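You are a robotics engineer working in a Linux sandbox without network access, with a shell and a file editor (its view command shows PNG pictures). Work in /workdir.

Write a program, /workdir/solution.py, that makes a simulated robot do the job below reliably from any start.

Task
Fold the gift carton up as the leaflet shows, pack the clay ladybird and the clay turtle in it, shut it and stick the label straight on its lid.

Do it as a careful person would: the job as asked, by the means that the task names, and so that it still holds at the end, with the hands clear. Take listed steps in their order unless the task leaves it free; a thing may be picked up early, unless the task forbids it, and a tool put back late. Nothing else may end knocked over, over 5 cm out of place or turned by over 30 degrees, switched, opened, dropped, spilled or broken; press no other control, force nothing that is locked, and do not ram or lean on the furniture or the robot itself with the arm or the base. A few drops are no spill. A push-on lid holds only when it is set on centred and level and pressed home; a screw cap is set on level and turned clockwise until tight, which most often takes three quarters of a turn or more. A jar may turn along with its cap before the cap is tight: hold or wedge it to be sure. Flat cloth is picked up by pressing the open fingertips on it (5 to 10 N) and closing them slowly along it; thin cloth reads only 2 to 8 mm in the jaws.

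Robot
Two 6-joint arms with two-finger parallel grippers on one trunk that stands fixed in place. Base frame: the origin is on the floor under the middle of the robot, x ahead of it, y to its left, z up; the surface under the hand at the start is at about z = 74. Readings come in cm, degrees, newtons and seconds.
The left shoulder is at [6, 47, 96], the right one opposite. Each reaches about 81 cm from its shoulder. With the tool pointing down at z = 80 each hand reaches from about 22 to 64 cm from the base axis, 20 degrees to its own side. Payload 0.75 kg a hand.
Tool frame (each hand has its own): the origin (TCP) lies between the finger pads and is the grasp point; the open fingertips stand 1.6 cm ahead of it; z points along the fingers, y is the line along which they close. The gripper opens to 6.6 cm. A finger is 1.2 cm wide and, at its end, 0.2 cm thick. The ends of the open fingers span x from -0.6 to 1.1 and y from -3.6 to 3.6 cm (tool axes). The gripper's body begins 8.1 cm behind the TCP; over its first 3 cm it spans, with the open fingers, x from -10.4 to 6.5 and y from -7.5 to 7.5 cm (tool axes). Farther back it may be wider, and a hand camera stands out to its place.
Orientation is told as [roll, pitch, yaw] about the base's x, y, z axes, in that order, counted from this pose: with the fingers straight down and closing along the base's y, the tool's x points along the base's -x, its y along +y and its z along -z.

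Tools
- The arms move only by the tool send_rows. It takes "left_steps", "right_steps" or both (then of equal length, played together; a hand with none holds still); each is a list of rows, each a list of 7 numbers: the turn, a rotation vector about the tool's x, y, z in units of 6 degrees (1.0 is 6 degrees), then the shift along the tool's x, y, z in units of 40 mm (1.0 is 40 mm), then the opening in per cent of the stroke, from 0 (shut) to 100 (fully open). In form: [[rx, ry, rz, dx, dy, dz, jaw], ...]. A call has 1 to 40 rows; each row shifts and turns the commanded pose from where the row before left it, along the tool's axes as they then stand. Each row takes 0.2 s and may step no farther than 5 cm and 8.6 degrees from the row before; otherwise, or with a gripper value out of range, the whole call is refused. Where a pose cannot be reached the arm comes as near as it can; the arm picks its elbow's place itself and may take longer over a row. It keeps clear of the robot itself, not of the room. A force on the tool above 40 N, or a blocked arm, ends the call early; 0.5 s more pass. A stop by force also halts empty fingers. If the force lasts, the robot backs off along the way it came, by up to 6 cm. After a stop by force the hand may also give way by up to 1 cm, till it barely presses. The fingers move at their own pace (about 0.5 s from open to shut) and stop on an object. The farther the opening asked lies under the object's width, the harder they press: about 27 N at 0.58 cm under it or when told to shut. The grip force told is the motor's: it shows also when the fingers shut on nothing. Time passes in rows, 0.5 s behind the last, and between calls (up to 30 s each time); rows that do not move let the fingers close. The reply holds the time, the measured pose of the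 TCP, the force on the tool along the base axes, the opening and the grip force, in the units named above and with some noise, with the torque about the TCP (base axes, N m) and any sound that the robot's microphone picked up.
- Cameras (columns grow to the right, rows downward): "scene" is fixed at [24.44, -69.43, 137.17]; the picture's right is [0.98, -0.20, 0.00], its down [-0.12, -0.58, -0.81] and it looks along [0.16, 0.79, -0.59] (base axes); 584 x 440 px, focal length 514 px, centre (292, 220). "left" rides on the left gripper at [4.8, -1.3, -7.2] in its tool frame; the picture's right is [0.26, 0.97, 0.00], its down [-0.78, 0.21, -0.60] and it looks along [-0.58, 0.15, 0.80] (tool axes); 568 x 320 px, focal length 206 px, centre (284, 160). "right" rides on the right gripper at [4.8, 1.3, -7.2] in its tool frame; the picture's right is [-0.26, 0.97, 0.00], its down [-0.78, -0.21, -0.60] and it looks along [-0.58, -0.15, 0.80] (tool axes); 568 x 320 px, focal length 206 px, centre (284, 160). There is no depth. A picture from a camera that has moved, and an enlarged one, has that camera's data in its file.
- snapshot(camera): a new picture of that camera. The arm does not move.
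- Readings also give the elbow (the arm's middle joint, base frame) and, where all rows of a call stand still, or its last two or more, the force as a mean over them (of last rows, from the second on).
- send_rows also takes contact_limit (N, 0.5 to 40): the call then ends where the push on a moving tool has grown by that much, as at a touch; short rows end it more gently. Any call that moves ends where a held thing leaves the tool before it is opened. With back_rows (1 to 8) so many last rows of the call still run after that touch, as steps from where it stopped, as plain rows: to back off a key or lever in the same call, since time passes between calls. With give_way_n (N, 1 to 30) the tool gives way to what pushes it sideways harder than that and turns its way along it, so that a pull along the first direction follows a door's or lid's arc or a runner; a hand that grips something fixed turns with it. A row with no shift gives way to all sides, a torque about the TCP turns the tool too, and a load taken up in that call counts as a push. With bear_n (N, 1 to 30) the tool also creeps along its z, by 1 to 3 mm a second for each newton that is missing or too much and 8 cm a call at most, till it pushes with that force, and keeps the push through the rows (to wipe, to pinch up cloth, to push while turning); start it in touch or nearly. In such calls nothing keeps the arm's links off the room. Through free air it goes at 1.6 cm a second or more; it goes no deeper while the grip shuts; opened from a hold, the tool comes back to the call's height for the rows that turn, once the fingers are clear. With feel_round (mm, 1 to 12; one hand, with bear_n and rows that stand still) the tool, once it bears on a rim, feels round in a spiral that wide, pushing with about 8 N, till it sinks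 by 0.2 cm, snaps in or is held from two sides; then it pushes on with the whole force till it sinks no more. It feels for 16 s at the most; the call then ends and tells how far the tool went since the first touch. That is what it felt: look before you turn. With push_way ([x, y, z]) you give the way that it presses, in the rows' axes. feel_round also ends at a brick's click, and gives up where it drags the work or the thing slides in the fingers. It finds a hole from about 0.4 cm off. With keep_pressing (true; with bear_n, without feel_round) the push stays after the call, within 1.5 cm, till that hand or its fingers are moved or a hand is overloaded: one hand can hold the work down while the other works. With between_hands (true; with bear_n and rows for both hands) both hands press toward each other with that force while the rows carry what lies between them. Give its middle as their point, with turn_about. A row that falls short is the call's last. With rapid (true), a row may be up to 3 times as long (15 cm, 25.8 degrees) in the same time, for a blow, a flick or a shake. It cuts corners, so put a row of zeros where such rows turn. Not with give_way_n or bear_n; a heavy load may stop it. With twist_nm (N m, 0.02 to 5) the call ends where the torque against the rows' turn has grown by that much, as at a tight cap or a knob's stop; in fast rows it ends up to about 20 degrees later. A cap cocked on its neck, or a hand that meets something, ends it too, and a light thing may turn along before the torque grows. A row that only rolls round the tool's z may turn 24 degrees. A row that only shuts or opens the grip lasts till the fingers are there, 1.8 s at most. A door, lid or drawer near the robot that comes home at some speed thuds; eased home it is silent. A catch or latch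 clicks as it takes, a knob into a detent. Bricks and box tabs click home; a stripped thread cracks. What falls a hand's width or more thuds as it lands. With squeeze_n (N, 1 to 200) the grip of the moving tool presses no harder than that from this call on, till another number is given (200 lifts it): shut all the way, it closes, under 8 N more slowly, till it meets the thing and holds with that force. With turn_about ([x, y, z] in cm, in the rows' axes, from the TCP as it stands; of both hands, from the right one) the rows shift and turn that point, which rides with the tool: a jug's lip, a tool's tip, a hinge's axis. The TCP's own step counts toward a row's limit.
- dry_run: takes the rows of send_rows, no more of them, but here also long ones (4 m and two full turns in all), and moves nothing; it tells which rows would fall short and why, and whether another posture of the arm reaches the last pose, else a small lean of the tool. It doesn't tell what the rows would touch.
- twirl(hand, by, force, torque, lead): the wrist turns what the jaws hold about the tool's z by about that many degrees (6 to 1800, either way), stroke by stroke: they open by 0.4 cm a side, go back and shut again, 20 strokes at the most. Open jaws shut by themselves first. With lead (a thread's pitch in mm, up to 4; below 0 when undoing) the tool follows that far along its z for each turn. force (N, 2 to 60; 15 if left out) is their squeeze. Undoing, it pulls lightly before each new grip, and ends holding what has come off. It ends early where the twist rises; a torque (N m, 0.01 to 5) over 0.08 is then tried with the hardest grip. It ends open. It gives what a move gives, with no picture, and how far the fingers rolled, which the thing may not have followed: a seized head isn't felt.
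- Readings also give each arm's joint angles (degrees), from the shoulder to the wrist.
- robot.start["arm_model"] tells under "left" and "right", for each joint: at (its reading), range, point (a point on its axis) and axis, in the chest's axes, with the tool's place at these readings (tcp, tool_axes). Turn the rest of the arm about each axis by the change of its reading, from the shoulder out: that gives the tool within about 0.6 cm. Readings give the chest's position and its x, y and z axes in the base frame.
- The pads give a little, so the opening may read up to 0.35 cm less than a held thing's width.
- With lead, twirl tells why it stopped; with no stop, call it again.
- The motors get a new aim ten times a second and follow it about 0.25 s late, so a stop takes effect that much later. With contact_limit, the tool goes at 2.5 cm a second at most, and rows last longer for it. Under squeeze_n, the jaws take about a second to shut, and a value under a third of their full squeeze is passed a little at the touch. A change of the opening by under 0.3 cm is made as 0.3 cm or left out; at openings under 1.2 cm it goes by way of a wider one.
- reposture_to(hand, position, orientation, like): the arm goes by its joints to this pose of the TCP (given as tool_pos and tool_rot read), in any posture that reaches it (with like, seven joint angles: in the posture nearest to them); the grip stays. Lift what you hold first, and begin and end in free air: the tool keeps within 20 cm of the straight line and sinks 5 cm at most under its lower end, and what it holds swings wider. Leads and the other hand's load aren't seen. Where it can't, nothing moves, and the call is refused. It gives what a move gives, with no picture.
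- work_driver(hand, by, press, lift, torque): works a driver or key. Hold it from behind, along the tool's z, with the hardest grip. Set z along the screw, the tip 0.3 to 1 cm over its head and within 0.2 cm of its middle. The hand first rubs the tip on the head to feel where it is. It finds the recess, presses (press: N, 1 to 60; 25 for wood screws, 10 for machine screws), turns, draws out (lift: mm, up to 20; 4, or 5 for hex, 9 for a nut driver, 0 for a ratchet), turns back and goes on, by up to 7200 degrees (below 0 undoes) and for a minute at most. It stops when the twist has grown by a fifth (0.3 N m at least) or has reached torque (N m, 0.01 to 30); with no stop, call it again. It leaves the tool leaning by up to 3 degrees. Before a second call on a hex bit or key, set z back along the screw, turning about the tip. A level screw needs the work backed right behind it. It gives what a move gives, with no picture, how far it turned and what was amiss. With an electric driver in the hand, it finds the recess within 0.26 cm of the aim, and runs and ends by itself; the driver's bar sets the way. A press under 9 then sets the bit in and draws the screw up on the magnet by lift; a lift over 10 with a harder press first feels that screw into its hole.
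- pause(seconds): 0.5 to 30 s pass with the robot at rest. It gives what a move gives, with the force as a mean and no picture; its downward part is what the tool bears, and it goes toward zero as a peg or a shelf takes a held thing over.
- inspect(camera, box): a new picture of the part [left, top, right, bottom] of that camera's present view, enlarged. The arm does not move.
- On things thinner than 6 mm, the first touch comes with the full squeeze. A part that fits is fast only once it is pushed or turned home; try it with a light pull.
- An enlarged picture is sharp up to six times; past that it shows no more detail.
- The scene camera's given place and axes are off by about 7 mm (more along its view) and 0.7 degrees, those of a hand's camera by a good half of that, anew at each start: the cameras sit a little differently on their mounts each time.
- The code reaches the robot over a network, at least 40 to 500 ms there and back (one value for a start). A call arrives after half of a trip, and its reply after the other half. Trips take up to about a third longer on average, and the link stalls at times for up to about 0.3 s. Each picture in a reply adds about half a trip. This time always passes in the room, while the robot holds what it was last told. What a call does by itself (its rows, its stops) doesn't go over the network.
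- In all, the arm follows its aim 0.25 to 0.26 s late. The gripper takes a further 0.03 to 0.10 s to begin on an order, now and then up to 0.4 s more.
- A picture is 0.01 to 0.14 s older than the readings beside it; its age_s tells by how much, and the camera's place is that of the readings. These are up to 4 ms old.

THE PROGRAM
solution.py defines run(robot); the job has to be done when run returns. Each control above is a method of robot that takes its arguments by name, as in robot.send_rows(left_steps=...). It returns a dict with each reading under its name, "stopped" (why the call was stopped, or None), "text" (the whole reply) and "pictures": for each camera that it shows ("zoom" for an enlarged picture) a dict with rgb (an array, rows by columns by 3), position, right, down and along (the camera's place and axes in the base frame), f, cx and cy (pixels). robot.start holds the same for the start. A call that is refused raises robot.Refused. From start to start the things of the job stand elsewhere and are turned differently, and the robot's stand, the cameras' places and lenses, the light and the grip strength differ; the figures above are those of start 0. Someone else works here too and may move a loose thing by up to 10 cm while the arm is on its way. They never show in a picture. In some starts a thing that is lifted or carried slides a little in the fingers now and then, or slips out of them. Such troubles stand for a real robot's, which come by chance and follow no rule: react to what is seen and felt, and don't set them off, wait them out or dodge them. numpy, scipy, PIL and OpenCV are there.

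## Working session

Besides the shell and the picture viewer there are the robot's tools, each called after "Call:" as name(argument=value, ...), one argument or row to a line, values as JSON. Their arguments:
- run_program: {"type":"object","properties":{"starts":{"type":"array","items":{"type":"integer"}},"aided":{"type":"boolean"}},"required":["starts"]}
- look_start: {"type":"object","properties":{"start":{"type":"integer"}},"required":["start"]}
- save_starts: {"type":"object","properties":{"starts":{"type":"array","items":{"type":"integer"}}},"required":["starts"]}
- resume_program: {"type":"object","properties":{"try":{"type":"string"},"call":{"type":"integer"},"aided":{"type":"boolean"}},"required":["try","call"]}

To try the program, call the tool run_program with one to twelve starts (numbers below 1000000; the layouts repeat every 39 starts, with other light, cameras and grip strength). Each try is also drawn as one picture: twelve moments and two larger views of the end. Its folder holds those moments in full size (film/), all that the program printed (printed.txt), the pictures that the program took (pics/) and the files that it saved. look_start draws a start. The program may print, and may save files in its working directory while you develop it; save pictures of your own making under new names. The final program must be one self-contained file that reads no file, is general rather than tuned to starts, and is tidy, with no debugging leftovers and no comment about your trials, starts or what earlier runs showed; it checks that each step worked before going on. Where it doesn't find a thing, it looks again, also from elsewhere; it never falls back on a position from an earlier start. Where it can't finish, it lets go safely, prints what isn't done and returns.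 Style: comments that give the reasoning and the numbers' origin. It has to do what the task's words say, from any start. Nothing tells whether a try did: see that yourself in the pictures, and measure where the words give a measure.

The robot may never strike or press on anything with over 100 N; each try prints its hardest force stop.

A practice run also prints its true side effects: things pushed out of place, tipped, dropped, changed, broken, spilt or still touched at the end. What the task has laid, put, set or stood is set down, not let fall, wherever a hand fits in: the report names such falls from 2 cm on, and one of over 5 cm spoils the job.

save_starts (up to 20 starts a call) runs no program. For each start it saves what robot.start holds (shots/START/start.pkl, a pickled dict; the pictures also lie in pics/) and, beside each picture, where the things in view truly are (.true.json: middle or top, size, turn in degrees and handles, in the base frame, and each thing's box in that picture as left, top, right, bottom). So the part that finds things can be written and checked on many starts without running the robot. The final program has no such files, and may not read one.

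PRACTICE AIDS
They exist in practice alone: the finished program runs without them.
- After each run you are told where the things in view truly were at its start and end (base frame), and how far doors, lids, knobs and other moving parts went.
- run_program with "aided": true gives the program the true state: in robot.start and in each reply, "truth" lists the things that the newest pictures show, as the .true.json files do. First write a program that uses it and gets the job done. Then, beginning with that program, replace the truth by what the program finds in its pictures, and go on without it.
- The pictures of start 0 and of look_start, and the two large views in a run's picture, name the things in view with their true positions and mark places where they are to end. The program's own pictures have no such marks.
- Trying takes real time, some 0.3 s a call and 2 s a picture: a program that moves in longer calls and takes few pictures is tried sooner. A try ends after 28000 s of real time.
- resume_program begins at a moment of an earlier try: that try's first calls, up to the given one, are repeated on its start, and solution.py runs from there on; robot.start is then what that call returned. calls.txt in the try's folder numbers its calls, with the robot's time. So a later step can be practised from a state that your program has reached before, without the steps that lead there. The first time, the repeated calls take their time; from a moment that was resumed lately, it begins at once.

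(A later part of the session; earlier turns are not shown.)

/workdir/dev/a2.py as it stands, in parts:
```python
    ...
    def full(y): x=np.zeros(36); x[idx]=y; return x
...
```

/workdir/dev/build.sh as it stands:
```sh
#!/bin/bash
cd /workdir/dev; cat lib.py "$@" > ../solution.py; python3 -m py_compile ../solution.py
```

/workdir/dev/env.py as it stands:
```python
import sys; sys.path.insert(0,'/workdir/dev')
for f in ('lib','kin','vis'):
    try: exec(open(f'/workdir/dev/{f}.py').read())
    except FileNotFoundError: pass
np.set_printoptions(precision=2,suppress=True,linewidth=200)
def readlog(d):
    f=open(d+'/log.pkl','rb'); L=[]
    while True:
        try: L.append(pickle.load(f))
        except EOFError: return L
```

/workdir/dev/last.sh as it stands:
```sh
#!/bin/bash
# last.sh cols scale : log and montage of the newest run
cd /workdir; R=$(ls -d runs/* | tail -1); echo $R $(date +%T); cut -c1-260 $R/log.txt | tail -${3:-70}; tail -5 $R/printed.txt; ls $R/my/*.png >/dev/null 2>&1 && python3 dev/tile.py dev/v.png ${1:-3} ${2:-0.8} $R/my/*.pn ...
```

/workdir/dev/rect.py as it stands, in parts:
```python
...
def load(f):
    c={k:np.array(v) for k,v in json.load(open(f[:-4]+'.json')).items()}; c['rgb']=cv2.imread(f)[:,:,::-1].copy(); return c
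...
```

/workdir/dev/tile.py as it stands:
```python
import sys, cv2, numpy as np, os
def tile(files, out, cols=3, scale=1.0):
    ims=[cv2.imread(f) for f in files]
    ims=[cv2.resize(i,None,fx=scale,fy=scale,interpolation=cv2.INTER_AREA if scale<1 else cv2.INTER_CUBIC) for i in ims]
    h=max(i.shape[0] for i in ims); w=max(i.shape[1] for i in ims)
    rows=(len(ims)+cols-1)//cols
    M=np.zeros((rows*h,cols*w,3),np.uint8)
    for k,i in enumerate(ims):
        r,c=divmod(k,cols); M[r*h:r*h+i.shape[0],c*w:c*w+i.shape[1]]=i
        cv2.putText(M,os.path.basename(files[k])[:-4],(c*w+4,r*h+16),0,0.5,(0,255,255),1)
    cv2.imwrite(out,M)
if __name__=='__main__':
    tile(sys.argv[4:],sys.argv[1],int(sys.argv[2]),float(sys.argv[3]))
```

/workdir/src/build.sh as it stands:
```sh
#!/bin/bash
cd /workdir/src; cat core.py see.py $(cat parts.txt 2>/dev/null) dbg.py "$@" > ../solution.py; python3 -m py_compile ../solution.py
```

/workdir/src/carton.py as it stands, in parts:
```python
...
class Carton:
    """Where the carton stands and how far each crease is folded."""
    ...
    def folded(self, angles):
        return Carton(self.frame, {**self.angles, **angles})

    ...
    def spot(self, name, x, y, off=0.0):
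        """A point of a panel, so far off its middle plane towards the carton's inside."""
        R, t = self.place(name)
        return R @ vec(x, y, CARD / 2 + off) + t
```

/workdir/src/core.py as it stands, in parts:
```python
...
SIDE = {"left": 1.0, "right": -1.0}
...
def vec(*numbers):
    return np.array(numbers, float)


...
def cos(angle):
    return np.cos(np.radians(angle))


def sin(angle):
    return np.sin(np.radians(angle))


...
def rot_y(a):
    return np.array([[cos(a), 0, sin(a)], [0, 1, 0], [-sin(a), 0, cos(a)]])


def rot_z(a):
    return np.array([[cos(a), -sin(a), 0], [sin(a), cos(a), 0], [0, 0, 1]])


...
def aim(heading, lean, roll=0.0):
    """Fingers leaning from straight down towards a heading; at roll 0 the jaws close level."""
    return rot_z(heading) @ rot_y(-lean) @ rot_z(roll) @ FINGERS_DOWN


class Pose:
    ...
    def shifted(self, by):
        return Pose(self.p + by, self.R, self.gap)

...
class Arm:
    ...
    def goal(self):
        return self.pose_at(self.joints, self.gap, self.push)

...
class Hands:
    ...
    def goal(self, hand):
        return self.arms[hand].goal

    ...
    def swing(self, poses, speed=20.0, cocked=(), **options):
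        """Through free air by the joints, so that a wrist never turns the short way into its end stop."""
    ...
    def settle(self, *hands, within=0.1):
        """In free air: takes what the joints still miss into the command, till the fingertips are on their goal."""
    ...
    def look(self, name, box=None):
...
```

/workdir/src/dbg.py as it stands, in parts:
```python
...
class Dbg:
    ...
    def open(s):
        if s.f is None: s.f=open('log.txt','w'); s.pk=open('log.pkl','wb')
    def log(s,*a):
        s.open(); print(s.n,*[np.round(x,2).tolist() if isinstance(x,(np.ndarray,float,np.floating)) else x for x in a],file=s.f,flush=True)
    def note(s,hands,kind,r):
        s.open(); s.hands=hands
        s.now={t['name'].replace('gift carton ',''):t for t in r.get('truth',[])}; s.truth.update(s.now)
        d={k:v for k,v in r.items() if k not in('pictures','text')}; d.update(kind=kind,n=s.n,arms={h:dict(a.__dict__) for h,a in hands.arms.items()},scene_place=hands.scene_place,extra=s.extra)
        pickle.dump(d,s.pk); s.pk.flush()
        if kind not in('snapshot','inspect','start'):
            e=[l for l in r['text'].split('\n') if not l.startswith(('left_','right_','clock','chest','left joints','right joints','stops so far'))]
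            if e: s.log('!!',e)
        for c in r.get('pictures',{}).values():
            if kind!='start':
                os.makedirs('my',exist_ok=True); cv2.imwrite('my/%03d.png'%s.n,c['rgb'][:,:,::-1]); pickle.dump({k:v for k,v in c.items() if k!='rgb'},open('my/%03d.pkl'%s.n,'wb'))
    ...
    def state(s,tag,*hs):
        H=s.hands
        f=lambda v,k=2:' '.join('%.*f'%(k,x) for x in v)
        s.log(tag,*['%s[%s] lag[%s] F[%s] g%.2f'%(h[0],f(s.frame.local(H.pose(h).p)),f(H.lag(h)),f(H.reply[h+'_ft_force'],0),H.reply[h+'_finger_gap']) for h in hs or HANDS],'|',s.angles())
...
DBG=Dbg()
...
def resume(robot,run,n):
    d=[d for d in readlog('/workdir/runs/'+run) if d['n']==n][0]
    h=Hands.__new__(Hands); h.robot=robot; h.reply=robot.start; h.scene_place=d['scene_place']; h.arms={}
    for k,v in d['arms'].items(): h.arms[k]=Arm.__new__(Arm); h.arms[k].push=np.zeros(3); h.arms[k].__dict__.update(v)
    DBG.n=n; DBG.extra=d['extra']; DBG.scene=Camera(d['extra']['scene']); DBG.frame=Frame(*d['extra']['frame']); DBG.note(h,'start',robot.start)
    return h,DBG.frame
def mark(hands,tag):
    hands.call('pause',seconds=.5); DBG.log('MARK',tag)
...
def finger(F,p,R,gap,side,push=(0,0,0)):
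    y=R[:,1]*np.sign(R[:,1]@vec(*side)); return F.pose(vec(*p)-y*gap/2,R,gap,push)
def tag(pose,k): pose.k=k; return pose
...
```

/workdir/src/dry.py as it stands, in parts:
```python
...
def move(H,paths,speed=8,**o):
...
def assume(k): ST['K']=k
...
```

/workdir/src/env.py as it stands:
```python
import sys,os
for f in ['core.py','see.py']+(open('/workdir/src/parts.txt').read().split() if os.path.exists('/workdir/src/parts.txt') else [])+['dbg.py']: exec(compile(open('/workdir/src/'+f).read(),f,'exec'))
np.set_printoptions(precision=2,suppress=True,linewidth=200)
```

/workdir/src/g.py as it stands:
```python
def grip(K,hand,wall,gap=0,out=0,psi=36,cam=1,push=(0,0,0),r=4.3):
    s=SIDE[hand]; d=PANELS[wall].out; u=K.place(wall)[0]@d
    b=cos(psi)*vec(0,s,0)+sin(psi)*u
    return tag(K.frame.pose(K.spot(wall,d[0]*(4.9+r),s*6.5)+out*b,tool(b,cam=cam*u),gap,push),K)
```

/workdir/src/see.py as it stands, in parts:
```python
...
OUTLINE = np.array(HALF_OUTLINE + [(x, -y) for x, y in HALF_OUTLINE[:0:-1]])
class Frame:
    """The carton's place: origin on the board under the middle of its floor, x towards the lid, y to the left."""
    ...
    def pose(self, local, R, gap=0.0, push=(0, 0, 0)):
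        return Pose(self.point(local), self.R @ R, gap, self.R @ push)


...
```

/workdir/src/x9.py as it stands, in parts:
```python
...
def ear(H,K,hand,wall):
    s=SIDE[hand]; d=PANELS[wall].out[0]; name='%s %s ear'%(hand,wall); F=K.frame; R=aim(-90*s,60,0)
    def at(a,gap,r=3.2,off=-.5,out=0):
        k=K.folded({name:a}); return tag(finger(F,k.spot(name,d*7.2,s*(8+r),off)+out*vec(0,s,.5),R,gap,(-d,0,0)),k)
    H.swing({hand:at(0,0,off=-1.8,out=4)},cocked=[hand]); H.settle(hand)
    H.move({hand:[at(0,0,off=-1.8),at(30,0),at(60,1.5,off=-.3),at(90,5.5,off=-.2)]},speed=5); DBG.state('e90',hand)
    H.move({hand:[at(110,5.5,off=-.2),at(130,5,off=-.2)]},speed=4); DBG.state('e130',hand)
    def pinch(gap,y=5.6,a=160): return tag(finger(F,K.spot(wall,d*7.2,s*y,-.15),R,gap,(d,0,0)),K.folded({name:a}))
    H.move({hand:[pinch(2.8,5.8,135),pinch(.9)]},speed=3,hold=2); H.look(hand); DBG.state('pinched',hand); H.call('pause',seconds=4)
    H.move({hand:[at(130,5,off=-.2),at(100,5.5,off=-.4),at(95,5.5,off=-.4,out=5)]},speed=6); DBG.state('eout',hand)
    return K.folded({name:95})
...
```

```bash
cd /workdir/src; python3 - <<'E'
from env import *
L=pickle.load(open('/workdir/dev/lay.pkl','rb'))
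S=9; ims=[]
for lo,hi in ((0,31),(31,36),(36,50)):
    im=np.full((480,440,3),255,np.uint8); pr=lambda P:np.round(np.c_[420-P[:,1]*S,330-P[:,0]*S]).astype(np.int32)
    cv2.polylines(im,[pr(OUTLINE)],True,(160,60,230))
    for k,d in L.items():
        C=vec(*d['gift carton']['centre'])
        if not lo<C[0]<hi or k==39: continue
        print(k,C[:2],end='; ')
        for n,c in (('clay ladybird',(0,0,255)),('clay turtle',(0,150,0))):
            if n not in d: continue
            a=d[n]; p=vec(*a['centre'])-C; t=np.linspace(0,360,30)
            E=np.c_[cos(t)*a['size'][0]/2,sin(t)*a['size'][1]/2,0*t]@rot_z(a['yaw']).T+p
            cv2.polylines(im,[pr(E)],True,c); cv2.putText(im,str(k),tuple(pr(p[None])[0]+(-8,4)),0,.4,c)
    print(); ims.append(im)
cv2.imwrite('../dev/v.png',np.hstack(ims))
E
```

```text
0 [28.6  1.7]; 5 [29.  3.]; 9 [28.   5.9]; 10 [28.4  1.7]; 12 [28.4  8.7]; 15 [28.8 -5.2]; 19 [28.  -4.2]; 22 [29. 13.]; 23 [28.7 -2.8]; 24 [29.   6.3]; 25 [28.4 -5.6]; 27 [29. 13.]; 30 [29. -2.]; 31 [29. 13.]; 35 [28.6 -5.1]; 38 [29.  8.]; 
1 [33.3  9.7]; 2 [33.2 -2. ]; 3 [33.5  0.1]; 4 [33.6 15.4]; 6 [33.3  1.5]; 7 [34. -2.]; 8 [33.7  5.8]; 11 [33.4 -6.1]; 13 [33.8 13.2]; 14 [34.  3.]; 16 [33.7 10.8]; 17 [34. 13.]; 20 [34. 13.]; 21 [33.7  8.6]; 26 [33.6  4.6]; 28 [33.4  4.4]; 29 [34. -2.]; 33 [33.6  0. ]; 36 [34. -2.]; 37 [34. -2.]; 
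18 [38.9 -0.4]; 32 [38.8 -0.9]; 34 [38.8  1.1]; 
```

View /workdir/dev/v.png

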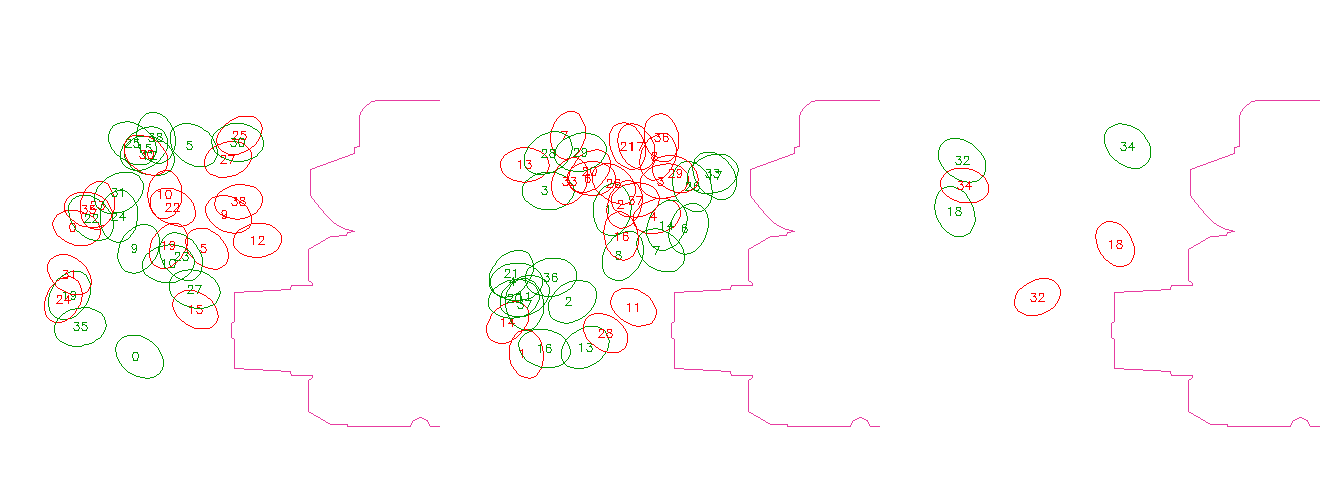

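```bash
cd /workdir/src; sed -n 5,15p x9.py | sed 's/R=aim(-90\*s,60,0)/R=aim(-90*s,57 if d>0 else 45,0)/; s/d\*7.2/d*7.7/g' >> g.py; cat >> g.py <<'E'
def roll(H,K,hand):
    s=SIDE[hand]; F=K.frame; O,T,I=(hand+' '+n for n in('outer','rim','inner'))
    def at(phi,gap,lean,r=19.2,off=-.2):
        k=K.folded({O:92,T:phi/2,I:phi/2}); return tag(finger(F,k.spot(I,-.5,s*r,off),aim(-90*s,lean,-90*s),gap,(0,-s,0)),k)
    for P in ([(20,0,20),(45,2,15)],[(70,5,10),(90,6.6,5)],[(110,6.6,3),(130,6.6,0)]):
        H.move({hand:[at(*p) for p in P]},speed=4); DBG.state('phi%d'%P[-1][0],hand)
    H.look(hand)
    def pinch(gap,z,phi): return tag(finger(F,(-.5,s*8.5,z),aim(-90*s,0,-90*s),gap,(0,s,0)),K.folded({O:90,T:phi/2,I:phi/2}))
    for p in ((4,2.3,140),(2.5,1.8,160),(1.6,1.8,170),(1.1,1.8,180),(.7,1.8,180),(0,1.8,180)):
        H.move({hand:pinch(*p)},speed=2,hold=1); DBG.state('pinch%.1f'%p[0],hand); DBG.log(H.reply[hand+'_finger_force'])
    H.move({hand:F.pose((-.5,s*8,1.8),aim(-90*s,0,-90*s),4)},speed=2,hold=3); H.look(hand); DBG.state('opened',hand)
E
cat g.py > x10.py; cat >> x10.py <<'E'
def run(robot):
    H,F=resume(robot,'025_start3',79); K=Carton(F,{'back':88,'front':81}); assume(K)
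    for w in ('front','back'): K=ear(H,K,'left',w)
    H.look('left'); H.look('scene'); DBG.state('ears'); mark(H,'ears')
    def st(lift,a): return Carton(Frame(F.x,F.y,F.yaw,0,lift),{**K.angles,'back':np.interp(lift,(0,2),(88,80)),'left outer':a})
    def at(k,lean,r=10.3,off=-.5,out=0): return tag(k.frame.pose(k.spot('left outer',-.5,8.3+r,off),aim(-90,lean,-90)),k)
    k=st(6,0)
    H.move({'right':grip(k,'right','back'),'left':H.goal('left').shifted((0,6,10))})
    H.swing({'left':at(k,55,15.5,2)},cocked=['left']); H.move({'left':at(k,55,15.5,-2.8)}); H.settle('left')
    H.move({'left':at(k,55,10.3,-2.8)},speed=4); H.look('left'); H.look('scene'); DBG.state('under')
    for P in ([(6,15,52,-2.2),(5,30,50,-1.4)],[(3,45,45,-1.),(1,60,40,-.5)],[(0,75,35,-.4),(0,92,30,-.3)]):
        H.move({'left':[at(st(l,a),lean,off=o) for l,a,lean,o in P],'right':[grip(st(l,a),'right','back') for l,a,_,_ in P]},speed=5); DBG.state('a%d'%P[-1][1])
    mark(H,'up'); roll(H,K,'left')
    H.move({'left':H.goal('left').shifted((0,0,10))}); H.look('left'); H.look('scene'); DBG.state('done'); mark(H,'left side')
E
Q=1 python3 dry.py x10.py 0,0 | sed 's/r.rail.right wing 0.4,*//;s/r.cam.right wing 0.1,*//' | cut -c1-230; ./build.sh x10.py
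```

```text
1 L9<29 r.cam/right wing 0.0, [-33, 22, 131, 87, -36, -39] [31, 43, 95, -98, -45, -123]
2 L10<29 r.cam/right wing 0.0, [-40, 30, 117, 89, -32, -49] [31, 43, 95, -98, -45, -123]
3 L11<29 r.cam/right wing 0.0, [-43, 32, 115, 88, -31, -51] [31, 43, 95, -98, -45, -123]
4 L13<29 l.f-/front -0.4, l.f-/left front ear -0.3, r.cam/right wing 0.0, [-43, 33, 113, 88, -31, -52] [31, 43, 95, -98, -45, -123]
5 L14<29 r.cam/right wing 0.0, [-34, 23, 125, 94, -36, -49] [31, 43, 95, -98, -45, -123]
6 L9<29 r.cam/right wing 0.0, [-19, 39, 104, 98, -53, -45] [31, 43, 95, -98, -45, -123]
7 L10<29 r.cam/right wing 0.0, [-29, 43, 101, 89, -47, -45] [31, 43, 95, -98, -45, -123]
8 L11<29 r.cam/right wing 0.0, [-31, 45, 97, 89, -46, -47] [31, 43, 95, -98, -45, -123], l.rail/left wing 0.3
9 L13<29 l.rail/left wing -0.2, r.cam/right wing 0.0, [-31, 45, 97, 89, -45, -47] [31, 43, 95, -98, -45, -123]
10 L14<29 l.rail/left wing 0.3, r.cam/right wing 0.0, [-23, 37, 108, 94, -51, -44] [31, 43, 95, -98, -45, -123]
11 L34 r.cam/right wing 0.0,  [-14, 20, 111, 108, -58, -58] [30, 39, 89, -110, -54, -102]
12 L35   [-9, 23, 127, 101, -55, 54] [30, 39, 89, -110, -54, -102]
13 L35   [-9, 32, 126, 96, -54, 63] [30, 39, 89, -110, -54, -102]
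14 L36   [-18, 33, 123, 89, -51, 61] [30, 39, 89, -110, -54, -102], l.f+/left inner -0.7
15 L38 l.f+/left inner -0.6,   [-21, 21, 123, 102, -47, 41] [30, 40, 89, -109, -53, -103]
16 L38   l.f+/left inner -0.3, [-30, 20, 115, 119, -39, 16] [30, 44, 91, -103, -49, -114]
17 L38   [-41, 24, 101, 144, -40, -16] [31, 44, 94, -99, -46, -122]
18 L21<39 l UNREACH [-48.  32.  85. 167. -53. -42.],   [-48, 32, 85, 167, -53, -42] [31, 44, 94, -99, -46, -122]
19 L21<39 l UNREACH [-50.  38.  79. 176. -59. -49.], l.cam/lid 0.1,   [-50, 38, 79, 176, -59, -49] [31, 44, 94, -99, -46, -122], l.cam/left wing 0.0
20 L21<39 l UNREACH [ -51.   42.   78. -180.  -61.  -51.], l.cam/lid 0.0, l.cam/tuck 0.7, l.cam/left wing -0.5,  r.cam/right wing 0.2, l JUMP [ -51.   42.   78. -180.  -61.  -51.], [-51, 42, 78, -180, -61, -51] [31, 44, 94, -99, -
21 L25<39 [-51, 44, 75, -180, -60, -52] [31, 44, 94, -99, -46, -122], l UNREACH [ -51.   44.   75. -180.  -60.  -52.], l.cam/lid -0.6, l.cam/left wing -0.5,  r.cam/right wing 0.2
22 L25<39 [-51, 44, 77, -180, -59, -51] [31, 44, 94, -99, -46, -122], l UNREACH [ -51.   44.   77. -180.  -59.  -51.], l.cam/lid 0.1, l.cam/left wing -0.6,  r.cam/right wing 0.2
23 L25<39 [-50, 43, 79, -180, -58, -51] [31, 44, 94, -99, -46, -122], l UNREACH [ -50.   43.   79. -180.  -58.  -51.], l.cam/lid 0.6, l.cam/left wing -0.6,  r.cam/right wing 0.2
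24 L25<39 [-50, 43, 79, -180, -58, -51] [31, 44, 94, -99, -46, -122], l UNREACH [ -50.   43.   79. -180.  -58.  -51.], l.cam/left wing -0.6,  r.cam/right wing 0.2
25 L25<39 l JUMP [-50.  43.  80. 180. -58. -51.], [-50, 43, 80, 180, -58, -51] [31, 44, 94, -99, -46, -122], l UNREACH [-50.  43.  80. 180. -58. -51.], l.f+/left front ear -0.3, l.f+/left back ear -0.3, l.f+/left inner -0.3, l.cam
26 L25<39 [-50, 42, 81, 180, -57, -50] [31, 44, 94, -99, -46, -122], l UNREACH [-50.  42.  81. 180. -57. -50.], l.f+/left front ear -0.7, l.f+/left back ear -0.4, l.f+/left outer -0.3, l.f+/left rim -0.9, l.f+/left inner -0.9, l.c
27 L26<39 l JUMP [ -50.   43.   79. -180.  -58.  -51.], [-50, 43, 79, -180, -58, -51] [31, 44, 94, -99, -46, -122], l UNREACH [ -50.   43.   79. -180.  -58.  -51.], l.cam/left wing -0.6,  r.cam/right wing 0.2
28 L40 l UNREACH [ -50.   34.   75. -180.  -71.  -51.], l.cam/left wing -0.5,  r.cam/right wing 0.2, [-50, 34, 75, -180, -71, -51] [31, 44, 94, -99, -46, -122]
```

```bash
cd /workdir/src; python3 - <<'E'
for f in ('g.py','x10.py'):
    s=open(f).read()
    s=s.replace("aim(-90*s,lean,-90*s)","rot_y(-9)@aim(-90*s,lean,-90*s)").replace("aim(-90*s,0,-90*s)","rot_y(-9)@aim(-90*s,0,-90*s)")
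    s=s.replace("aim(-90,lean,-90)","rot_y(-9)@aim(-90,lean,np.interp(lean,(20,55),(-90,0)))").replace("at(k,55,15.5,2)},cocked=['left'])","at(k,55,15.5,2)})")
    open(f,'w').write(s)
E
Q=1 python3 dry.py x10.py 0,0 | sed 's/r.rail.right wing 0.4,*//;s/r.cam.right wing 0..,*//' | tail -n +11 | cut -c1-200; ./build.sh x10.py
```

```text
11 L34   [-14, 20, 111, 108, -58, -58] [30, 39, 89, -110, -54, -102]
12 L35   [-30, -10, 115, 11, -14, 49] [30, 39, 89, -110, -54, -102]
13 L35   [-10, 21, 131, -86, 52, 157] [30, 39, 89, -110, -54, -102]
14 L35   [-10, 31, 130, -93, 52, 167] [30, 39, 89, -110, -54, -102]
15 L36   [-19, 32, 127, -100, 49, 165] [30, 39, 89, -110, -54, -102], l.f+/left inner -0.8, l.f-/left inner -0.7
16 L38 l.f+/left inner -0.8, l.f-/left inner -0.6,   [-22, 19, 127, -87, 42, 158] [30, 40, 89, -109, -53, -103]
17 L38 l.f+/left inner -0.7,   [-33, 17, 120, -69, 30, 156] [30, 44, 91, -103, -49, -114]
18 L38 l.f+/left inner -0.5,   [-44, 21, 107, -33, 29, 138] [31, 44, 94, -99, -46, -122]
19 L21<39   [-51, 28, 91, -4, 43, 132] [31, 44, 94, -99, -46, -122]
20 L21<39   [-53, 35, 86, 6, 50, 124] [31, 44, 94, -99, -46, -122]
21 L21<39   [-54, 39, 84, 9, 52, 120] [31, 44, 94, -99, -46, -122]
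22 L25<39 [-54, 41, 82, 9, 52, 120] [31, 44, 94, -99, -46, -122],  
23 L25<39 [-54, 41, 84, 10, 50, 120] [31, 44, 94, -99, -46, -122],  
24 L25<39 [-54, 40, 85, 10, 50, 120] [31, 44, 94, -99, -46, -122],  
25 L25<39 [-53, 40, 86, 10, 49, 120] [31, 44, 94, -99, -46, -122],  
26 L25<39 [-53, 40, 86, 10, 49, 120] [31, 44, 94, -99, -46, -122], l.f+/left front ear -0.3, l.f+/left inner -0.3,  
27 L25<39 [-53, 39, 87, 10, 49, 120] [31, 44, 94, -99, -46, -122], l.f+/left front ear -0.8, l.f+/left outer -0.3, l.f+/left rim -0.9, l.f+/left inner -0.9,  
28 L26<39 [-53, 40, 86, 10, 49, 120] [31, 44, 94, -99, -46, -122],  
29 L40   [-53, 30, 82, 8, 63, 123] [31, 44, 94, -99, -46, -122]
```

Call:
resume_program(
  try="025_start3",
  call=79,
  aided=true,
)

```text
start 3: the program ran to its end; ended at 278 s after 52 calls; force stops 0; side effects: gift back is still touched; gift right back ear is still touched; picture: runs/027_start3/film.png
truly, at the start (base frame, cm): gift carton middle [33.5, 0.1, 74.7], turned -90.0 degrees; clay ladybird middle [50.1, 21.9, 75.5], turned -81.0 degrees; gift carton inside top [33.9, 0.1, 74.9], turned -90.0 degrees; clay turtle middle [49.0, 34.8, 75.5], turned -90.0 degrees; label middle [43.9, -32.0, 82.1], turned -90.0 degrees; gift carton right outer wall middle [33.4, -11.2, 74.7], turned to 0.0 degrees (shut 90.0, open 0.0); gift carton right wall top middle [33.4, -14.5, 74.7], turned to -0.0 degrees (shut 90.0, open 0.0); gift carton right inner wall middle [33.4, -17.7, 74.7], turned to -0.0 degrees (shut 90.0, open 0.0); gift carton right front ear middle [25.7, -10.0, 74.7], turned to -0.0 degrees (shut 90.0, open 0.0); gift carton right back ear middle [41.1, -10.1, 74.7], turned to 0.0 degrees (shut 90.0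, open 0.0); gift carton front wall middle [25.7, 0.1, 74.7], turned to 0.0 degrees (shut 90.0, open 0.0); gift carton back wall middle [41.4, 0.0, 74.7], turned to -0.0 degrees (shut 90.0, open 0.0); blue craft board middle [41.0, 0.0, 74.3], turned -90.0 degrees; gift carton left inner wall middle [33.6, 17.8, 74.7], turned to -0.0 degrees (shut 90.0, open 0.0); gift carton right lid wing middle [49.0, -9.3, 74.7], turned to 0.0 degrees (shut 90.0, open 0.0); gift carton left wall top middle [33.5, 14.6, 74.7], turned to -0.0 degrees (shut 90.0, open 0.0)
truly, at the end (base frame, cm): gift carton middle [39.0, 0.8, 74.7], turned -90.0 degrees; gift carton inside top [39.4, 0.8, 74.9], turned -90.0 degrees; clay turtle middle [49.0, 34.8, 75.5], turned -90.0 degrees; label middle [43.9, -32.0, 82.1], turned -90.0 degrees; gift carton right back ear middle [43.8, -9.3, 77.6], turned to 5.9 degrees (shut 90.0, open 0.0); gift carton right lid wing middle [44.3, -8.5, 85.4], turned to -1.2 degrees (shut 90.0, open 0.0); gift carton left lid wing middle [44.2, 10.2, 85.4], turned to 1.4 degrees (shut 90.0, open 0.0); gift carton right outer wall middle [39.1, -10.5, 74.8], turned to 0.4 degrees (shut 90.0, open 0.0); gift carton back wall middle [44.0, 0.8, 77.7], turned to 88.0 degrees (shut 90.0, open 0.0); gift carton right wall top middle [39.1, -13.8, 74.8], turned to -0.0 degrees (shut 90.0, open 0.0); blue craft board middle [41.0, 0.1, 74.3], turned -90.0 degrees; gift carton lid middle [44.3, 0.8, 85.4], turned to 0.1 degrees (shut 90.0, open 0.0); gift carton left back ear middle [41.8, 8.6, 77.6], turned to 96.3 degrees (shut 90.0, open 0.0); gift carton left front ear middle [33.5, 10.9, 77.5], turned to 6.0 degrees (shut 90.0, open 0.0); gift carton right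 front ear middle [33.4, -9.4, 77.4], turned to -1.3 degrees (shut 90.0, open 0.0); gift carton tuck flap middle [44.5, 0.8, 92.7], turned to -0.0 degrees (shut 90.0, open 0.0)
truly, parts that move: gift carton right outer wall turns from 90 (shut) to 0 (open) degrees: 0 at the start, -4.1 to 0.6 on the way, 0.4 at the end; gift carton right wall top turns from 90 (shut) to 0 (open) degrees: -0 at the start, -0 to -0 on the way, -0 at the end; gift carton right inner wall turns from 90 (shut) to 0 (open) degrees: -0 at the start, -0 to -0 on the way, -0 at the end; gift carton right front ear turns from 90 (shut) to 0 (open) degrees: -0 at the start, -1.3 to -0 on the way, -1.3 at the end; gift carton right back ear turns from 90 (shut) to 0 (open) degrees: 0 at the start, 0 to 9.1 on the way, 5.9 at the end; gift carton front wall turns from 90 (shut) to 0 (open) degrees: 0 at the start, 0 to 136.2 on the way, 74.9 at the end; gift carton back wall turns from 90 (shut) to 0 (open) degrees: -0 at the start, -0 to 135.1 on the way, 88 at the end; gift carton left inner wall turns from 90 (shut) to 0 (open) degrees: -0 at the start, -0.4 to 14.5 on the way, -0.4 at the end
```

```bash
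cd /workdir; dev/last.sh 4 0.6
```

```text
runs/027_start3 10:48:47
82 e90 l[-5.24 8.26 3.21] lag[-0.32 0.06 -0.20] F[6 -4 -7] g5.48 | bw=90 fw=103 lfe=12 low=-2 lwt=1 rbe=5 rlw=-1 row=1 C1.6,-0.7,0.2 y-3 t0
83 e130 l[-5.39 6.15 3.21] lag[-0.10 0.05 -0.11] F[-7 6 4] g5.14 | bw=89 fw=107 lfe=12 low=-2 lwt=1 rbe=4 rlw=-1 row=1 C1.6,-0.6,0.2 y-3 t0
85 pinched l[-5.17 5.62 2.70] lag[-0.13 0.02 -0.19] F[6 -4 -8] g0.81 | bw=89 fw=96 lfe=9 low=-1 lwt=1 rbe=5 rfe=-1 rlw=-1 row=1 C1.3,-0.4,0.2 y-3 t0
87 eout l[-4.89 13.02 5.80] lag[0.02 -0.10 -0.12] F[5 -4 -6] g5.51 | bw=89 lfe=6 low=-2 lwt=1 rbe=5 rfe=-1 rlw=-1 row=1 C1.1,-0.2,0.2 y-2 t1
92 e90 l[4.55 8.43 3.01] lag[-0.00 0.23 -0.05] F[-7 6 5] g5.51 | bw=88 lbe=84 lfe=6 llw=1 lwt=1 rbe=9 rlw=-1 C0.1,-0.3,0.1 y2 t0
93 e130 l[4.76 6.15 2.84] lag[-0.16 0.05 -0.20] F[-6 5 4] g5.03 | bw=88 lbe=122 lfe=6 llw=1 lwt=1 rbe=7 rlw=-1 C0.4,-0.2,0.1 y0 t0
95 pinched l[4.96 5.93 2.76] lag[0.26 0.34 -0.19] F[-8 4 4] g0.89 | bw=87 lbe=164 lfe=6 llw=1 lwt=1 rbe=8 rlw=-1 C0.3,-0.3,0.2 y1 t0
97 eout l[4.36 13.00 5.18] lag[-0.16 -0.12 -0.38] F[8 -4 -7] g5.51 | bw=88 lbe=96 llw=1 lwt=1 rbe=7 rlw=-1 C0.5,-0.2,0.2 y0 t0
99 ears l[4.36 13.00 5.18] lag[-0.16 -0.12 -0.38] F[8 -4 -7] g5.51 r[5.44 -7.30 4.45] lag[0.37 -0.25 0.01] F[-2 -1 3] g0.22 | bw=88 lbe=96 llw=1 lwt=1 rbe=7 rlw=-1 C0.5,-0.2,0.2 y-1 t0
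100 MARK ears
111 under l[-0.13 19.46 3.13] lag[0.36 0.86 -0.22] F[-4 7 5] g0.00 r[6.35 -7.76 10.18] lag[0.71 -1.25 -0.20] F[6 -1 -4] g0.22 | bw=71 fw=81 low=2 lwt=1 rbe=7 rfe=-1 rlw=-1 C0.8,-0.9,4.9 y1 t10
112 a30 l[-0.56 18.28 8.87] lag[-0.06 0.36 -0.22] F[2 2 -7] g0.00 r[5.89 -7.10 9.45] lag[0.25 -0.60 0.06] F[-4 -5 4] g0.22 | bw=81 lbe=96 liw=14 low=4 lwt=32 rbe=7 rfe=-1 rlw=-1 C0.1,-0.2,5.2 y1 t2
113 a60 l[-0.67 14.04 9.67] lag[-0.17 0.16 -0.15] F[-6 6 2] g0.00 r[5.31 -6.87 5.46] lag[-0.04 -0.37 0.03] F[3 1 3] g0.18 | bw=78 lbe=96 llw=1 lwt=26 rbe=6 rlw=-1 C0.1,0.2,0.7 y0 t6
114 a92 l[-0.52 8.58 10.31] lag[-0.03 0.34 -0.14] F[-7 6 1] g0.00 r[5.06 -6.82 4.46] lag[0.02 -0.32 0.01] F[7 2 -0] g0.18 | bw=88 lbe=96 llw=1 rbe=6 rfe=-1 rlw=-1 C0.1,0.3,0.2 y-1 t0
115 MARK up
116 phi45 l[-0.47 6.05 9.40] lag[-0.01 0.29 -0.10] F[-6 8 0] g1.96 | bw=88 fw=75 lbe=96 llw=1 rbe=6 rfe=-1 rlw=-1 C0.1,0.3,0.2 y-1 t0
117 phi90 l[-0.39 6.73 6.11] lag[0.06 0.18 -0.15] F[-6 9 1] g6.55 | bw=88 fw=75 lbe=96 llw=1 rbe=6 rlw=-1 C0.1,0.3,0.2 y-1 t0
118 phi130 l[-0.50 7.65 3.39] lag[0.00 0.22 -0.17] F[-6 8 1] g6.55 | bw=88 fw=75 lbe=96 llw=1 lwt=26 rbe=6 rlw=-1 C0.1,0.3,0.2 y-1 t0
120 pinch4.0 l[-0.32 6.81 2.12] lag[0.18 0.31 -0.18] F[-6 9 3] g3.96 | bw=88 fw=75 lbe=96 lfe=6 llw=1 lwt=26 rbe=6 rlw=-1 C0.1,0.3,0.2 y-1 t0
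120 0.1
121 pinch2.5 l[-0.51 7.53 1.30] lag[-0.02 0.28 -0.50] F[8 -11 -5] g2.48 | bw=88 fw=75 lbe=96 lfe=6 lwt=26 rbe=6 rlw=-1 C0.1,0.3,0.2 y-1 t0
121 0.0
122 pinch1.6 l[-0.45 8.04 1.31] lag[0.04 0.34 -0.49] F[8 -11 -5] g1.59 | bw=88 fw=75 lbe=96 lfe=6 lwt=26 rbe=6 rlw=-1 C0.1,0.3,0.1 y-1 t0
122 0.0
123 pinch1.1 l[-0.43 8.28 1.25] lag[0.07 0.33 -0.55] F[8 -11 -6] g1.07 | bw=88 fw=75 lbe=96 lfe=6 lwt=26 rbe=6 rlw=-1 C0.1,0.3,0.1 y-1 t0
123 0.1
124 pinch0.7 l[-0.47 8.48 1.24] lag[0.03 0.33 -0.56] F[7 -9 -7] g0.74 | bw=88 fw=75 lbe=96 lfe=6 lwt=26 rbe=6 rlw=-1 C0.1,0.3,0.1 y-1 t0
124 0.0
125 pinch0.0 l[-0.58 8.79 1.25] lag[-0.08 0.29 -0.55] F[2 -4 -7] g0.00 | bw=88 fw=75 lbe=96 lfe=6 lwt=26 rbe=6 rlw=-1 C0.1,0.3,0.1 y-1 t0
125 18.3
127 opened l[-0.36 8.26 1.70] lag[0.14 0.26 -0.10] F[-6 8 2] g3.96 | bw=88 fw=75 lbe=96 lfe=6 llw=1 lwt=26 rbe=6 rlw=-1 C0.1,0.3,0.1 y-1 t0
130 done l[-0.44 8.31 11.21] lag[0.05 0.31 -0.59] F[1 -1 -7] g3.96 r[5.02 -6.82 4.44] lag[-0.03 -0.32 -0.01] F[1 -0 1] g0.18 | bw=88 lbe=96 lfe=6 llw=1 rbe=6 rfe=-1 rlw=-1 C0.1,0.3,0.1 y-1 t0
131 MARK left side
```

```bash
cd /workdir/src; python3 - <<'E'
s=open('g.py').read()
s=s.replace("R=aim(-90*s,57 if d>0 else 45,0)","R=aim(-90*s,58,0)").replace("d*7.7","d*7.2")
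s=s.replace("+out*vec(0,s,.5),R,gap,(-d,0,0)),k)","+out*vec(0,s,.5),aim(-90*s,58,d*s*np.interp(a,(30,90),(-25,0))),gap,(-d,0,0)),k)").replace("r=3.2,off=-.5","r=3.4,off=-.5")
s=s.replace("H.move({hand:[at(0,0,off=-1.8),at(30,0),at(60","H.move({hand:[at(0,0,off=-1.8),at(30,0)]},speed=5); DBG.state('e30',hand); H.move({hand:[at(60")
s=s.replace("H.settle(hand)\n","H.settle(hand); H.look(hand)\n")
open('g.py','w').write(s)
x=open('x10.py').read(); x=x[x.index('def run'):]
x=x.replace("at(k,55,10.3,-2.8)","at(k,58,11.3,-2.8)").replace("[(6,15,52,-2.2),(5,30,50,-1.4)]","[(6,15,56,-2.2),(5,30,52,-1.2)]")
open('x10.py','w').write(s+x)
E
python3 - <<'E'
import sys; sys.path.insert(0,'/workdir/src')
from env import *
for s in (1,-1):
  for d in (1,-1):
    R=aim(-90*s,58,d*s*-25); y=R[:,1]*np.sign(R[0,1]*-d); print(s,d,cos(22)*y+sin(22)*R[:,2])
E
python3 dry.py x10.py 0,0 | sed 's/r.rail.right wing 0.4,*//;s/r.cam.right wing 0..,*//' | grep / | cut -c1-200; ./build.sh x10.py
```

```text
1 1 [-0.84 -0.11 -0.53]
1 -1 [ 0.84 -0.11 -0.53]
-1 1 [-0.84  0.11 -0.53]
-1 -1 [ 0.84  0.11 -0.53]
5 L13<29 l.f-/front -0.4, l.f-/left front ear -0.4, 
10 L11<29  l.rail/left wing 0.2
11 L13<29 l.rail/left wing 0.1,  l.d405/left wing 0.6
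12 L14<29 l.rail/left wing 0.2, 
18 L38 l.f+/left inner -0.6,   l.f-/left inner -0.5
19 L38 l.f+/left inner -0.7, l.f-/left inner -0.3,  
20 L38 l.f+/left inner -0.5,  
28 L25<39 l.f+/left front ear -0.3, l.f+/left inner -0.3,  
29 L25<39 l.f+/left front ear -0.8, l.f+/left outer -0.3, l.f+/left rim -0.9, l.f+/left inner -0.9,  
```

Call:
resume_program(
  try="025_start3",
  call=79,
  aided=true,
)

```text
start 3: the program ran to its end; ended at 281 s after 55 calls; force stops 0; side effects: gift back is still touched; gift right back ear is still touched; picture: runs/028_start3/film.png
truly, at the start (base frame, cm): gift carton middle [33.5, 0.1, 74.7], turned -90.0 degrees; clay ladybird middle [50.1, 21.9, 75.5], turned -81.0 degrees; gift carton inside top [33.9, 0.1, 74.9], turned -90.0 degrees; clay turtle middle [49.0, 34.8, 75.5], turned -90.0 degrees; label middle [43.9, -32.0, 82.1], turned -90.0 degrees; gift carton right outer wall middle [33.4, -11.2, 74.7], turned to 0.0 degrees (shut 90.0, open 0.0); gift carton right wall top middle [33.4, -14.5, 74.7], turned to -0.0 degrees (shut 90.0, open 0.0); gift carton right inner wall middle [33.4, -17.7, 74.7], turned to -0.0 degrees (shut 90.0, open 0.0); gift carton right front ear middle [25.7, -10.0, 74.7], turned to -0.0 degrees (shut 90.0, open 0.0); gift carton right back ear middle [41.1, -10.1, 74.7], turned to 0.0 degrees (shut 90.0, open 0.0); gift carton front wall middle [25.7, 0.1, 74.7], turned to 0.0 degrees (shut 90.0, open 0.0); gift carton back wall middle [41.4, 0.0, 74.7], turned to -0.0 degrees (shut 90.0, open 0.0); blue craft board middle [41.0, 0.0, 74.3], turned -90.0 degrees; gift carton left inner wall middle [33.6, 17.8, 74.7], turned to -0.0 degrees (shut 90.0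, open 0.0); gift carton right lid wing middle [49.0, -9.3, 74.7], turned to 0.0 degrees (shut 90.0, open 0.0); gift carton left wall top middle [33.5, 14.6, 74.7], turned to -0.0 degrees (shut 90.0, open 0.0)
truly, at the end (base frame, cm): gift carton middle [38.8, 1.1, 74.8], turned -90.0 degrees; gift carton inside top [39.2, 1.1, 74.9], turned -90.0 degrees; clay turtle middle [49.0, 34.8, 75.5], turned -90.0 degrees; label middle [43.9, -32.0, 82.1], turned -90.0 degrees; gift carton right back ear middle [43.7, -9.0, 77.6], turned to 4.8 degrees (shut 90.0, open 0.0); gift carton right lid wing middle [44.2, -8.2, 85.4], turned to -1.2 degrees (shut 90.0, open 0.0); gift carton left lid wing middle [44.0, 10.5, 85.4], turned to 1.4 degrees (shut 90.0, open 0.0); gift carton right outer wall middle [38.8, -10.2, 74.8], turned to 0.1 degrees (shut 90.0, open 0.0); gift carton back wall middle [43.8, 1.1, 77.7], turned to 87.6 degrees (shut 90.0, open 0.0); gift carton right wall top middle [38.9, -13.5, 74.8], turned to -0.0 degrees (shut 90.0, open 0.0); blue craft board middle [41.0, 0.1, 74.3], turned -90.0 degrees; gift carton left front ear middle [35.1, 9.2, 78.0], turned to 87.5 degrees (shut 90.0, open 0.0); gift carton lid middle [44.1, 1.1, 85.4], turned to 0.1 degrees (shut 90.0, open 0.0); gift carton right front ear middle [33.2, -9.0, 77.4], turned to -1.3 degrees (shut 90.0, open 0.0); gift carton left back ear middle [43.1, 11.2, 77.6], turned to 17.5 degrees (shut 90.0, open 0.0); gift carton tuck flap middle [44.4, 1.1, 92.7], turned to -0.0 degrees (shut 90.0, open 0.0)
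truly, parts that move: gift carton right outer wall turns from 90 (shut) to 0 (open) degrees: 0 at the start, -0.4 to 0.1 on the way, 0.1 at the end; gift carton right wall top turns from 90 (shut) to 0 (open) degrees: -0 at the start, -0 to -0 on the way, -0 at the end; gift carton right inner wall turns from 90 (shut) to 0 (open) degrees: -0 at the start, -0 to -0 on the way, -0 at the end; gift carton right front ear turns from 90 (shut) to 0 (open) degrees: -0 at the start, -1.3 to -0 on the way, -1.3 at the end; gift carton right back ear turns from 90 (shut) to 0 (open) degrees: 0 at the start, 0 to 7.8 on the way, 4.8 at the end; gift carton front wall turns from 90 (shut) to 0 (open) degrees: 0 at the start, 0 to 89.7 on the way, 75 at the end; gift carton back wall turns from 90 (shut) to 0 (open) degrees: -0 at the start, -0 to 88.8 on the way, 87.6 at the end; gift carton left inner wall turns from 90 (shut) to 0 (open) degrees: -0 at the start, -0.6 to 14.5 on the way, -0.6 at the end
```

```bash
cd /workdir; dev/last.sh 4 0.6 | sed -E 's/ [a-z]+=-?1\b//g'
```

```text
runs/028_start3 10:53:55
84 e30 l[-4.34 11.14 2.59] lag[-0.33 -0.06 -0.03] F[-6 3 5] g0.00 | bw=89 lfe=13 rbe=5 C0.8,-0.3,0.2 y-2 t1
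85 e90 l[-4.50 8.49 2.83] lag[0.15 0.30 -0.12] F[6 -1 -7] g5.48 | bw=89 fw=90 lfe=75 rbe=5 C1.2,-0.4,0.2 y-2 t0
86 e130 l[-4.87 6.28 2.96] lag[0.18 0.32 0.11] F[-4 5 3] g5.18 | bw=88 fw=73 lfe=122 rbe=6 C0.9,-0.5,0.2 y-1 t0
88 pinched l[-4.42 5.96 2.50] lag[0.53 0.37 0.10] F[7 -2 -6] g0.96 | bw=88 fw=78 lfe=164 rbe=7 C0.8,-0.5,0.1 y-1 t0
90 eout l[-4.74 13.01 5.40] lag[-0.11 -0.09 -0.06] F[6 -4 -8] g5.51 | bw=88 lfe=97 rbe=7 C0.7,-0.4,0.1 y0 t0
94 e30 l[3.95 11.40 2.30] lag[0.24 0.21 -0.19] F[10 -2 -9] g0.00 | bw=88 lbe=23 lfe=97 rbe=8 C0.3,-0.4,0.2 y1 t0
95 e90 l[4.26 8.13 2.56] lag[-0.07 -0.07 -0.01] F[-6 4 4] g5.51 | bw=88 lbe=23 lfe=97 rbe=8 C0.3,-0.2,0.1 y0 t0
96 e130 l[4.68 5.97 2.53] lag[-0.07 -0.00 -0.02] F[-7 4 4] g4.92 | bw=88 lbe=23 lfe=97 rbe=7 C0.3,-0.2,0.1 y0 t0
98 pinched l[4.85 5.70 2.49] lag[0.16 0.10 0.04] F[-8 4 5] g1.00 | bw=87 lbe=16 lfe=96 rbe=8 C0.2,-0.2,0.1 y1 t0
100 eout l[4.35 13.10 4.81] lag[0.04 -0.00 -0.26] F[7 -3 -8] g5.59 | bw=87 lbe=17 rbe=7 C0.2,-0.1,0.1 y0 t0
102 ears l[4.35 13.10 4.81] lag[0.04 -0.00 -0.26] F[7 -3 -8] g5.59 r[5.32 -7.16 4.44] lag[0.26 -0.11 -0.01] F[-1 -1 2] g0.22 | bw=87 lbe=17 rbe=7 C0.2,-0.1,0.1 y0 t0
103 MARK ears
114 under l[-0.34 20.01 3.32] lag[0.15 0.42 -0.03] F[-6 6 6] g0.00 r[6.13 -7.40 10.12] lag[0.49 -0.89 -0.26] F[4 -0 -4] g0.22 | bw=71 lbe=17 rbe=6 C0.7,-0.5,4.9 y0 t10
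115 a30 l[-0.67 18.21 8.99] lag[-0.17 0.38 -0.27] F[1 1 -8] g0.00 r[6.33 -7.21 9.67] lag[0.69 -0.70 0.28] F[0 -2 4] g0.18 | bw=71 lbe=17 liw=14 low=9 lwt=29 rbe=6 C0.9,-0.1,4.6 y-1 t10
116 a60 l[-0.75 14.13 9.62] lag[-0.25 0.24 -0.20] F[-7 4 3] g0.00 r[5.39 -6.82 5.45] lag[0.04 -0.32 0.02] F[2 -0 3] g0.18 | bw=79 lbe=18 lwt=17 rbe=6 C0.2,0.2,0.7 y0 t5
117 a92 l[-0.69 8.60 10.13] lag[-0.20 0.36 -0.32] F[-7 7 2] g0.00 r[5.18 -6.72 4.58] lag[0.13 -0.22 0.13] F[4 1 2] g0.18 | bw=87 lbe=18 rbe=6 C0.2,0.3,0.2 y0 t0
118 MARK up
119 phi45 l[-0.54 6.09 9.15] lag[-0.09 0.34 -0.35] F[-7 8 1] g2.04 | bw=88 fw=75 lbe=18 rbe=6 C0.2,0.3,0.2 y0 t0
120 phi90 l[-0.46 6.91 5.94] lag[-0.01 0.35 -0.33] F[-6 9 1] g6.59 | bw=88 fw=75 lbe=18 rbe=6 C0.2,0.3,0.2 y0 t0
121 phi130 l[-0.47 7.73 3.42] lag[0.03 0.31 -0.14] F[-5 6 2] g6.59 | bw=88 fw=75 lbe=18 lwt=17 rbe=6 C0.2,0.3,0.2 y0 t0
123 pinch4.0 l[-0.53 6.89 2.07] lag[-0.04 0.39 -0.23] F[-7 8 3] g4.00 | bw=88 fw=75 lbe=18 lfe=96 lwt=17 rbe=6 C0.1,0.3,0.2 y-1 t0
123 0.0
124 pinch2.5 l[-0.68 7.70 1.07] lag[-0.18 0.45 -0.73] F[8 -11 -6] g2.52 | bw=88 fw=75 lbe=18 lfe=96 lwt=17 rbe=6 C0.1,0.3,0.2 y-1 t0
124 0.1
125 pinch1.6 l[-0.66 8.13 1.07] lag[-0.17 0.43 -0.73] F[9 -11 -6] g1.55 | bw=88 fw=75 lbe=18 lfe=96 lwt=17 rbe=6 C0.1,0.3,0.2 y-1 t0
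125 0.1
126 pinch1.1 l[-0.52 8.50 1.08] lag[-0.03 0.55 -0.72] F[8 -11 -6] g1.07 | bw=88 fw=75 lbe=18 lfe=92 lwt=17 rbe=6 C0.1,0.3,0.2 y-1 t0
126 0.0
127 pinch0.7 l[-0.56 8.66 1.14] lag[-0.06 0.51 -0.66] F[8 -12 -6] g0.70 | bw=88 fw=75 lbe=18 lfe=87 lwt=17 rbe=6 C0.1,0.3,0.2 y-1 t0
127 0.1
128 pinch0.0 l[-0.65 8.80 1.17] lag[-0.16 0.30 -0.63] F[8 -12 0] g0.22 | bw=88 fw=75 lbe=18 lfe=87 lwt=17 rbe=5 C-0.1,0.7,0.2 y-1 t0
128 23.2
130 opened l[-0.48 8.43 1.48] lag[0.02 0.43 -0.32] F[-6 9 1] g4.03 | bw=88 fw=75 lbe=18 lfe=88 lwt=17 rbe=5 C-0.1,0.6,0.2 y-1 t0
133 done l[-0.54 8.47 11.15] lag[-0.04 0.47 -0.65] F[1 -2 -6] g4.03 r[4.82 -6.50 4.45] lag[-0.23 -0.00 0.01] F[0 -1 1] g0.18 | bw=88 lbe=18 lfe=88 rbe=5 C-0.1,0.6,0.2 y-1 t0
134 MARK left side
```

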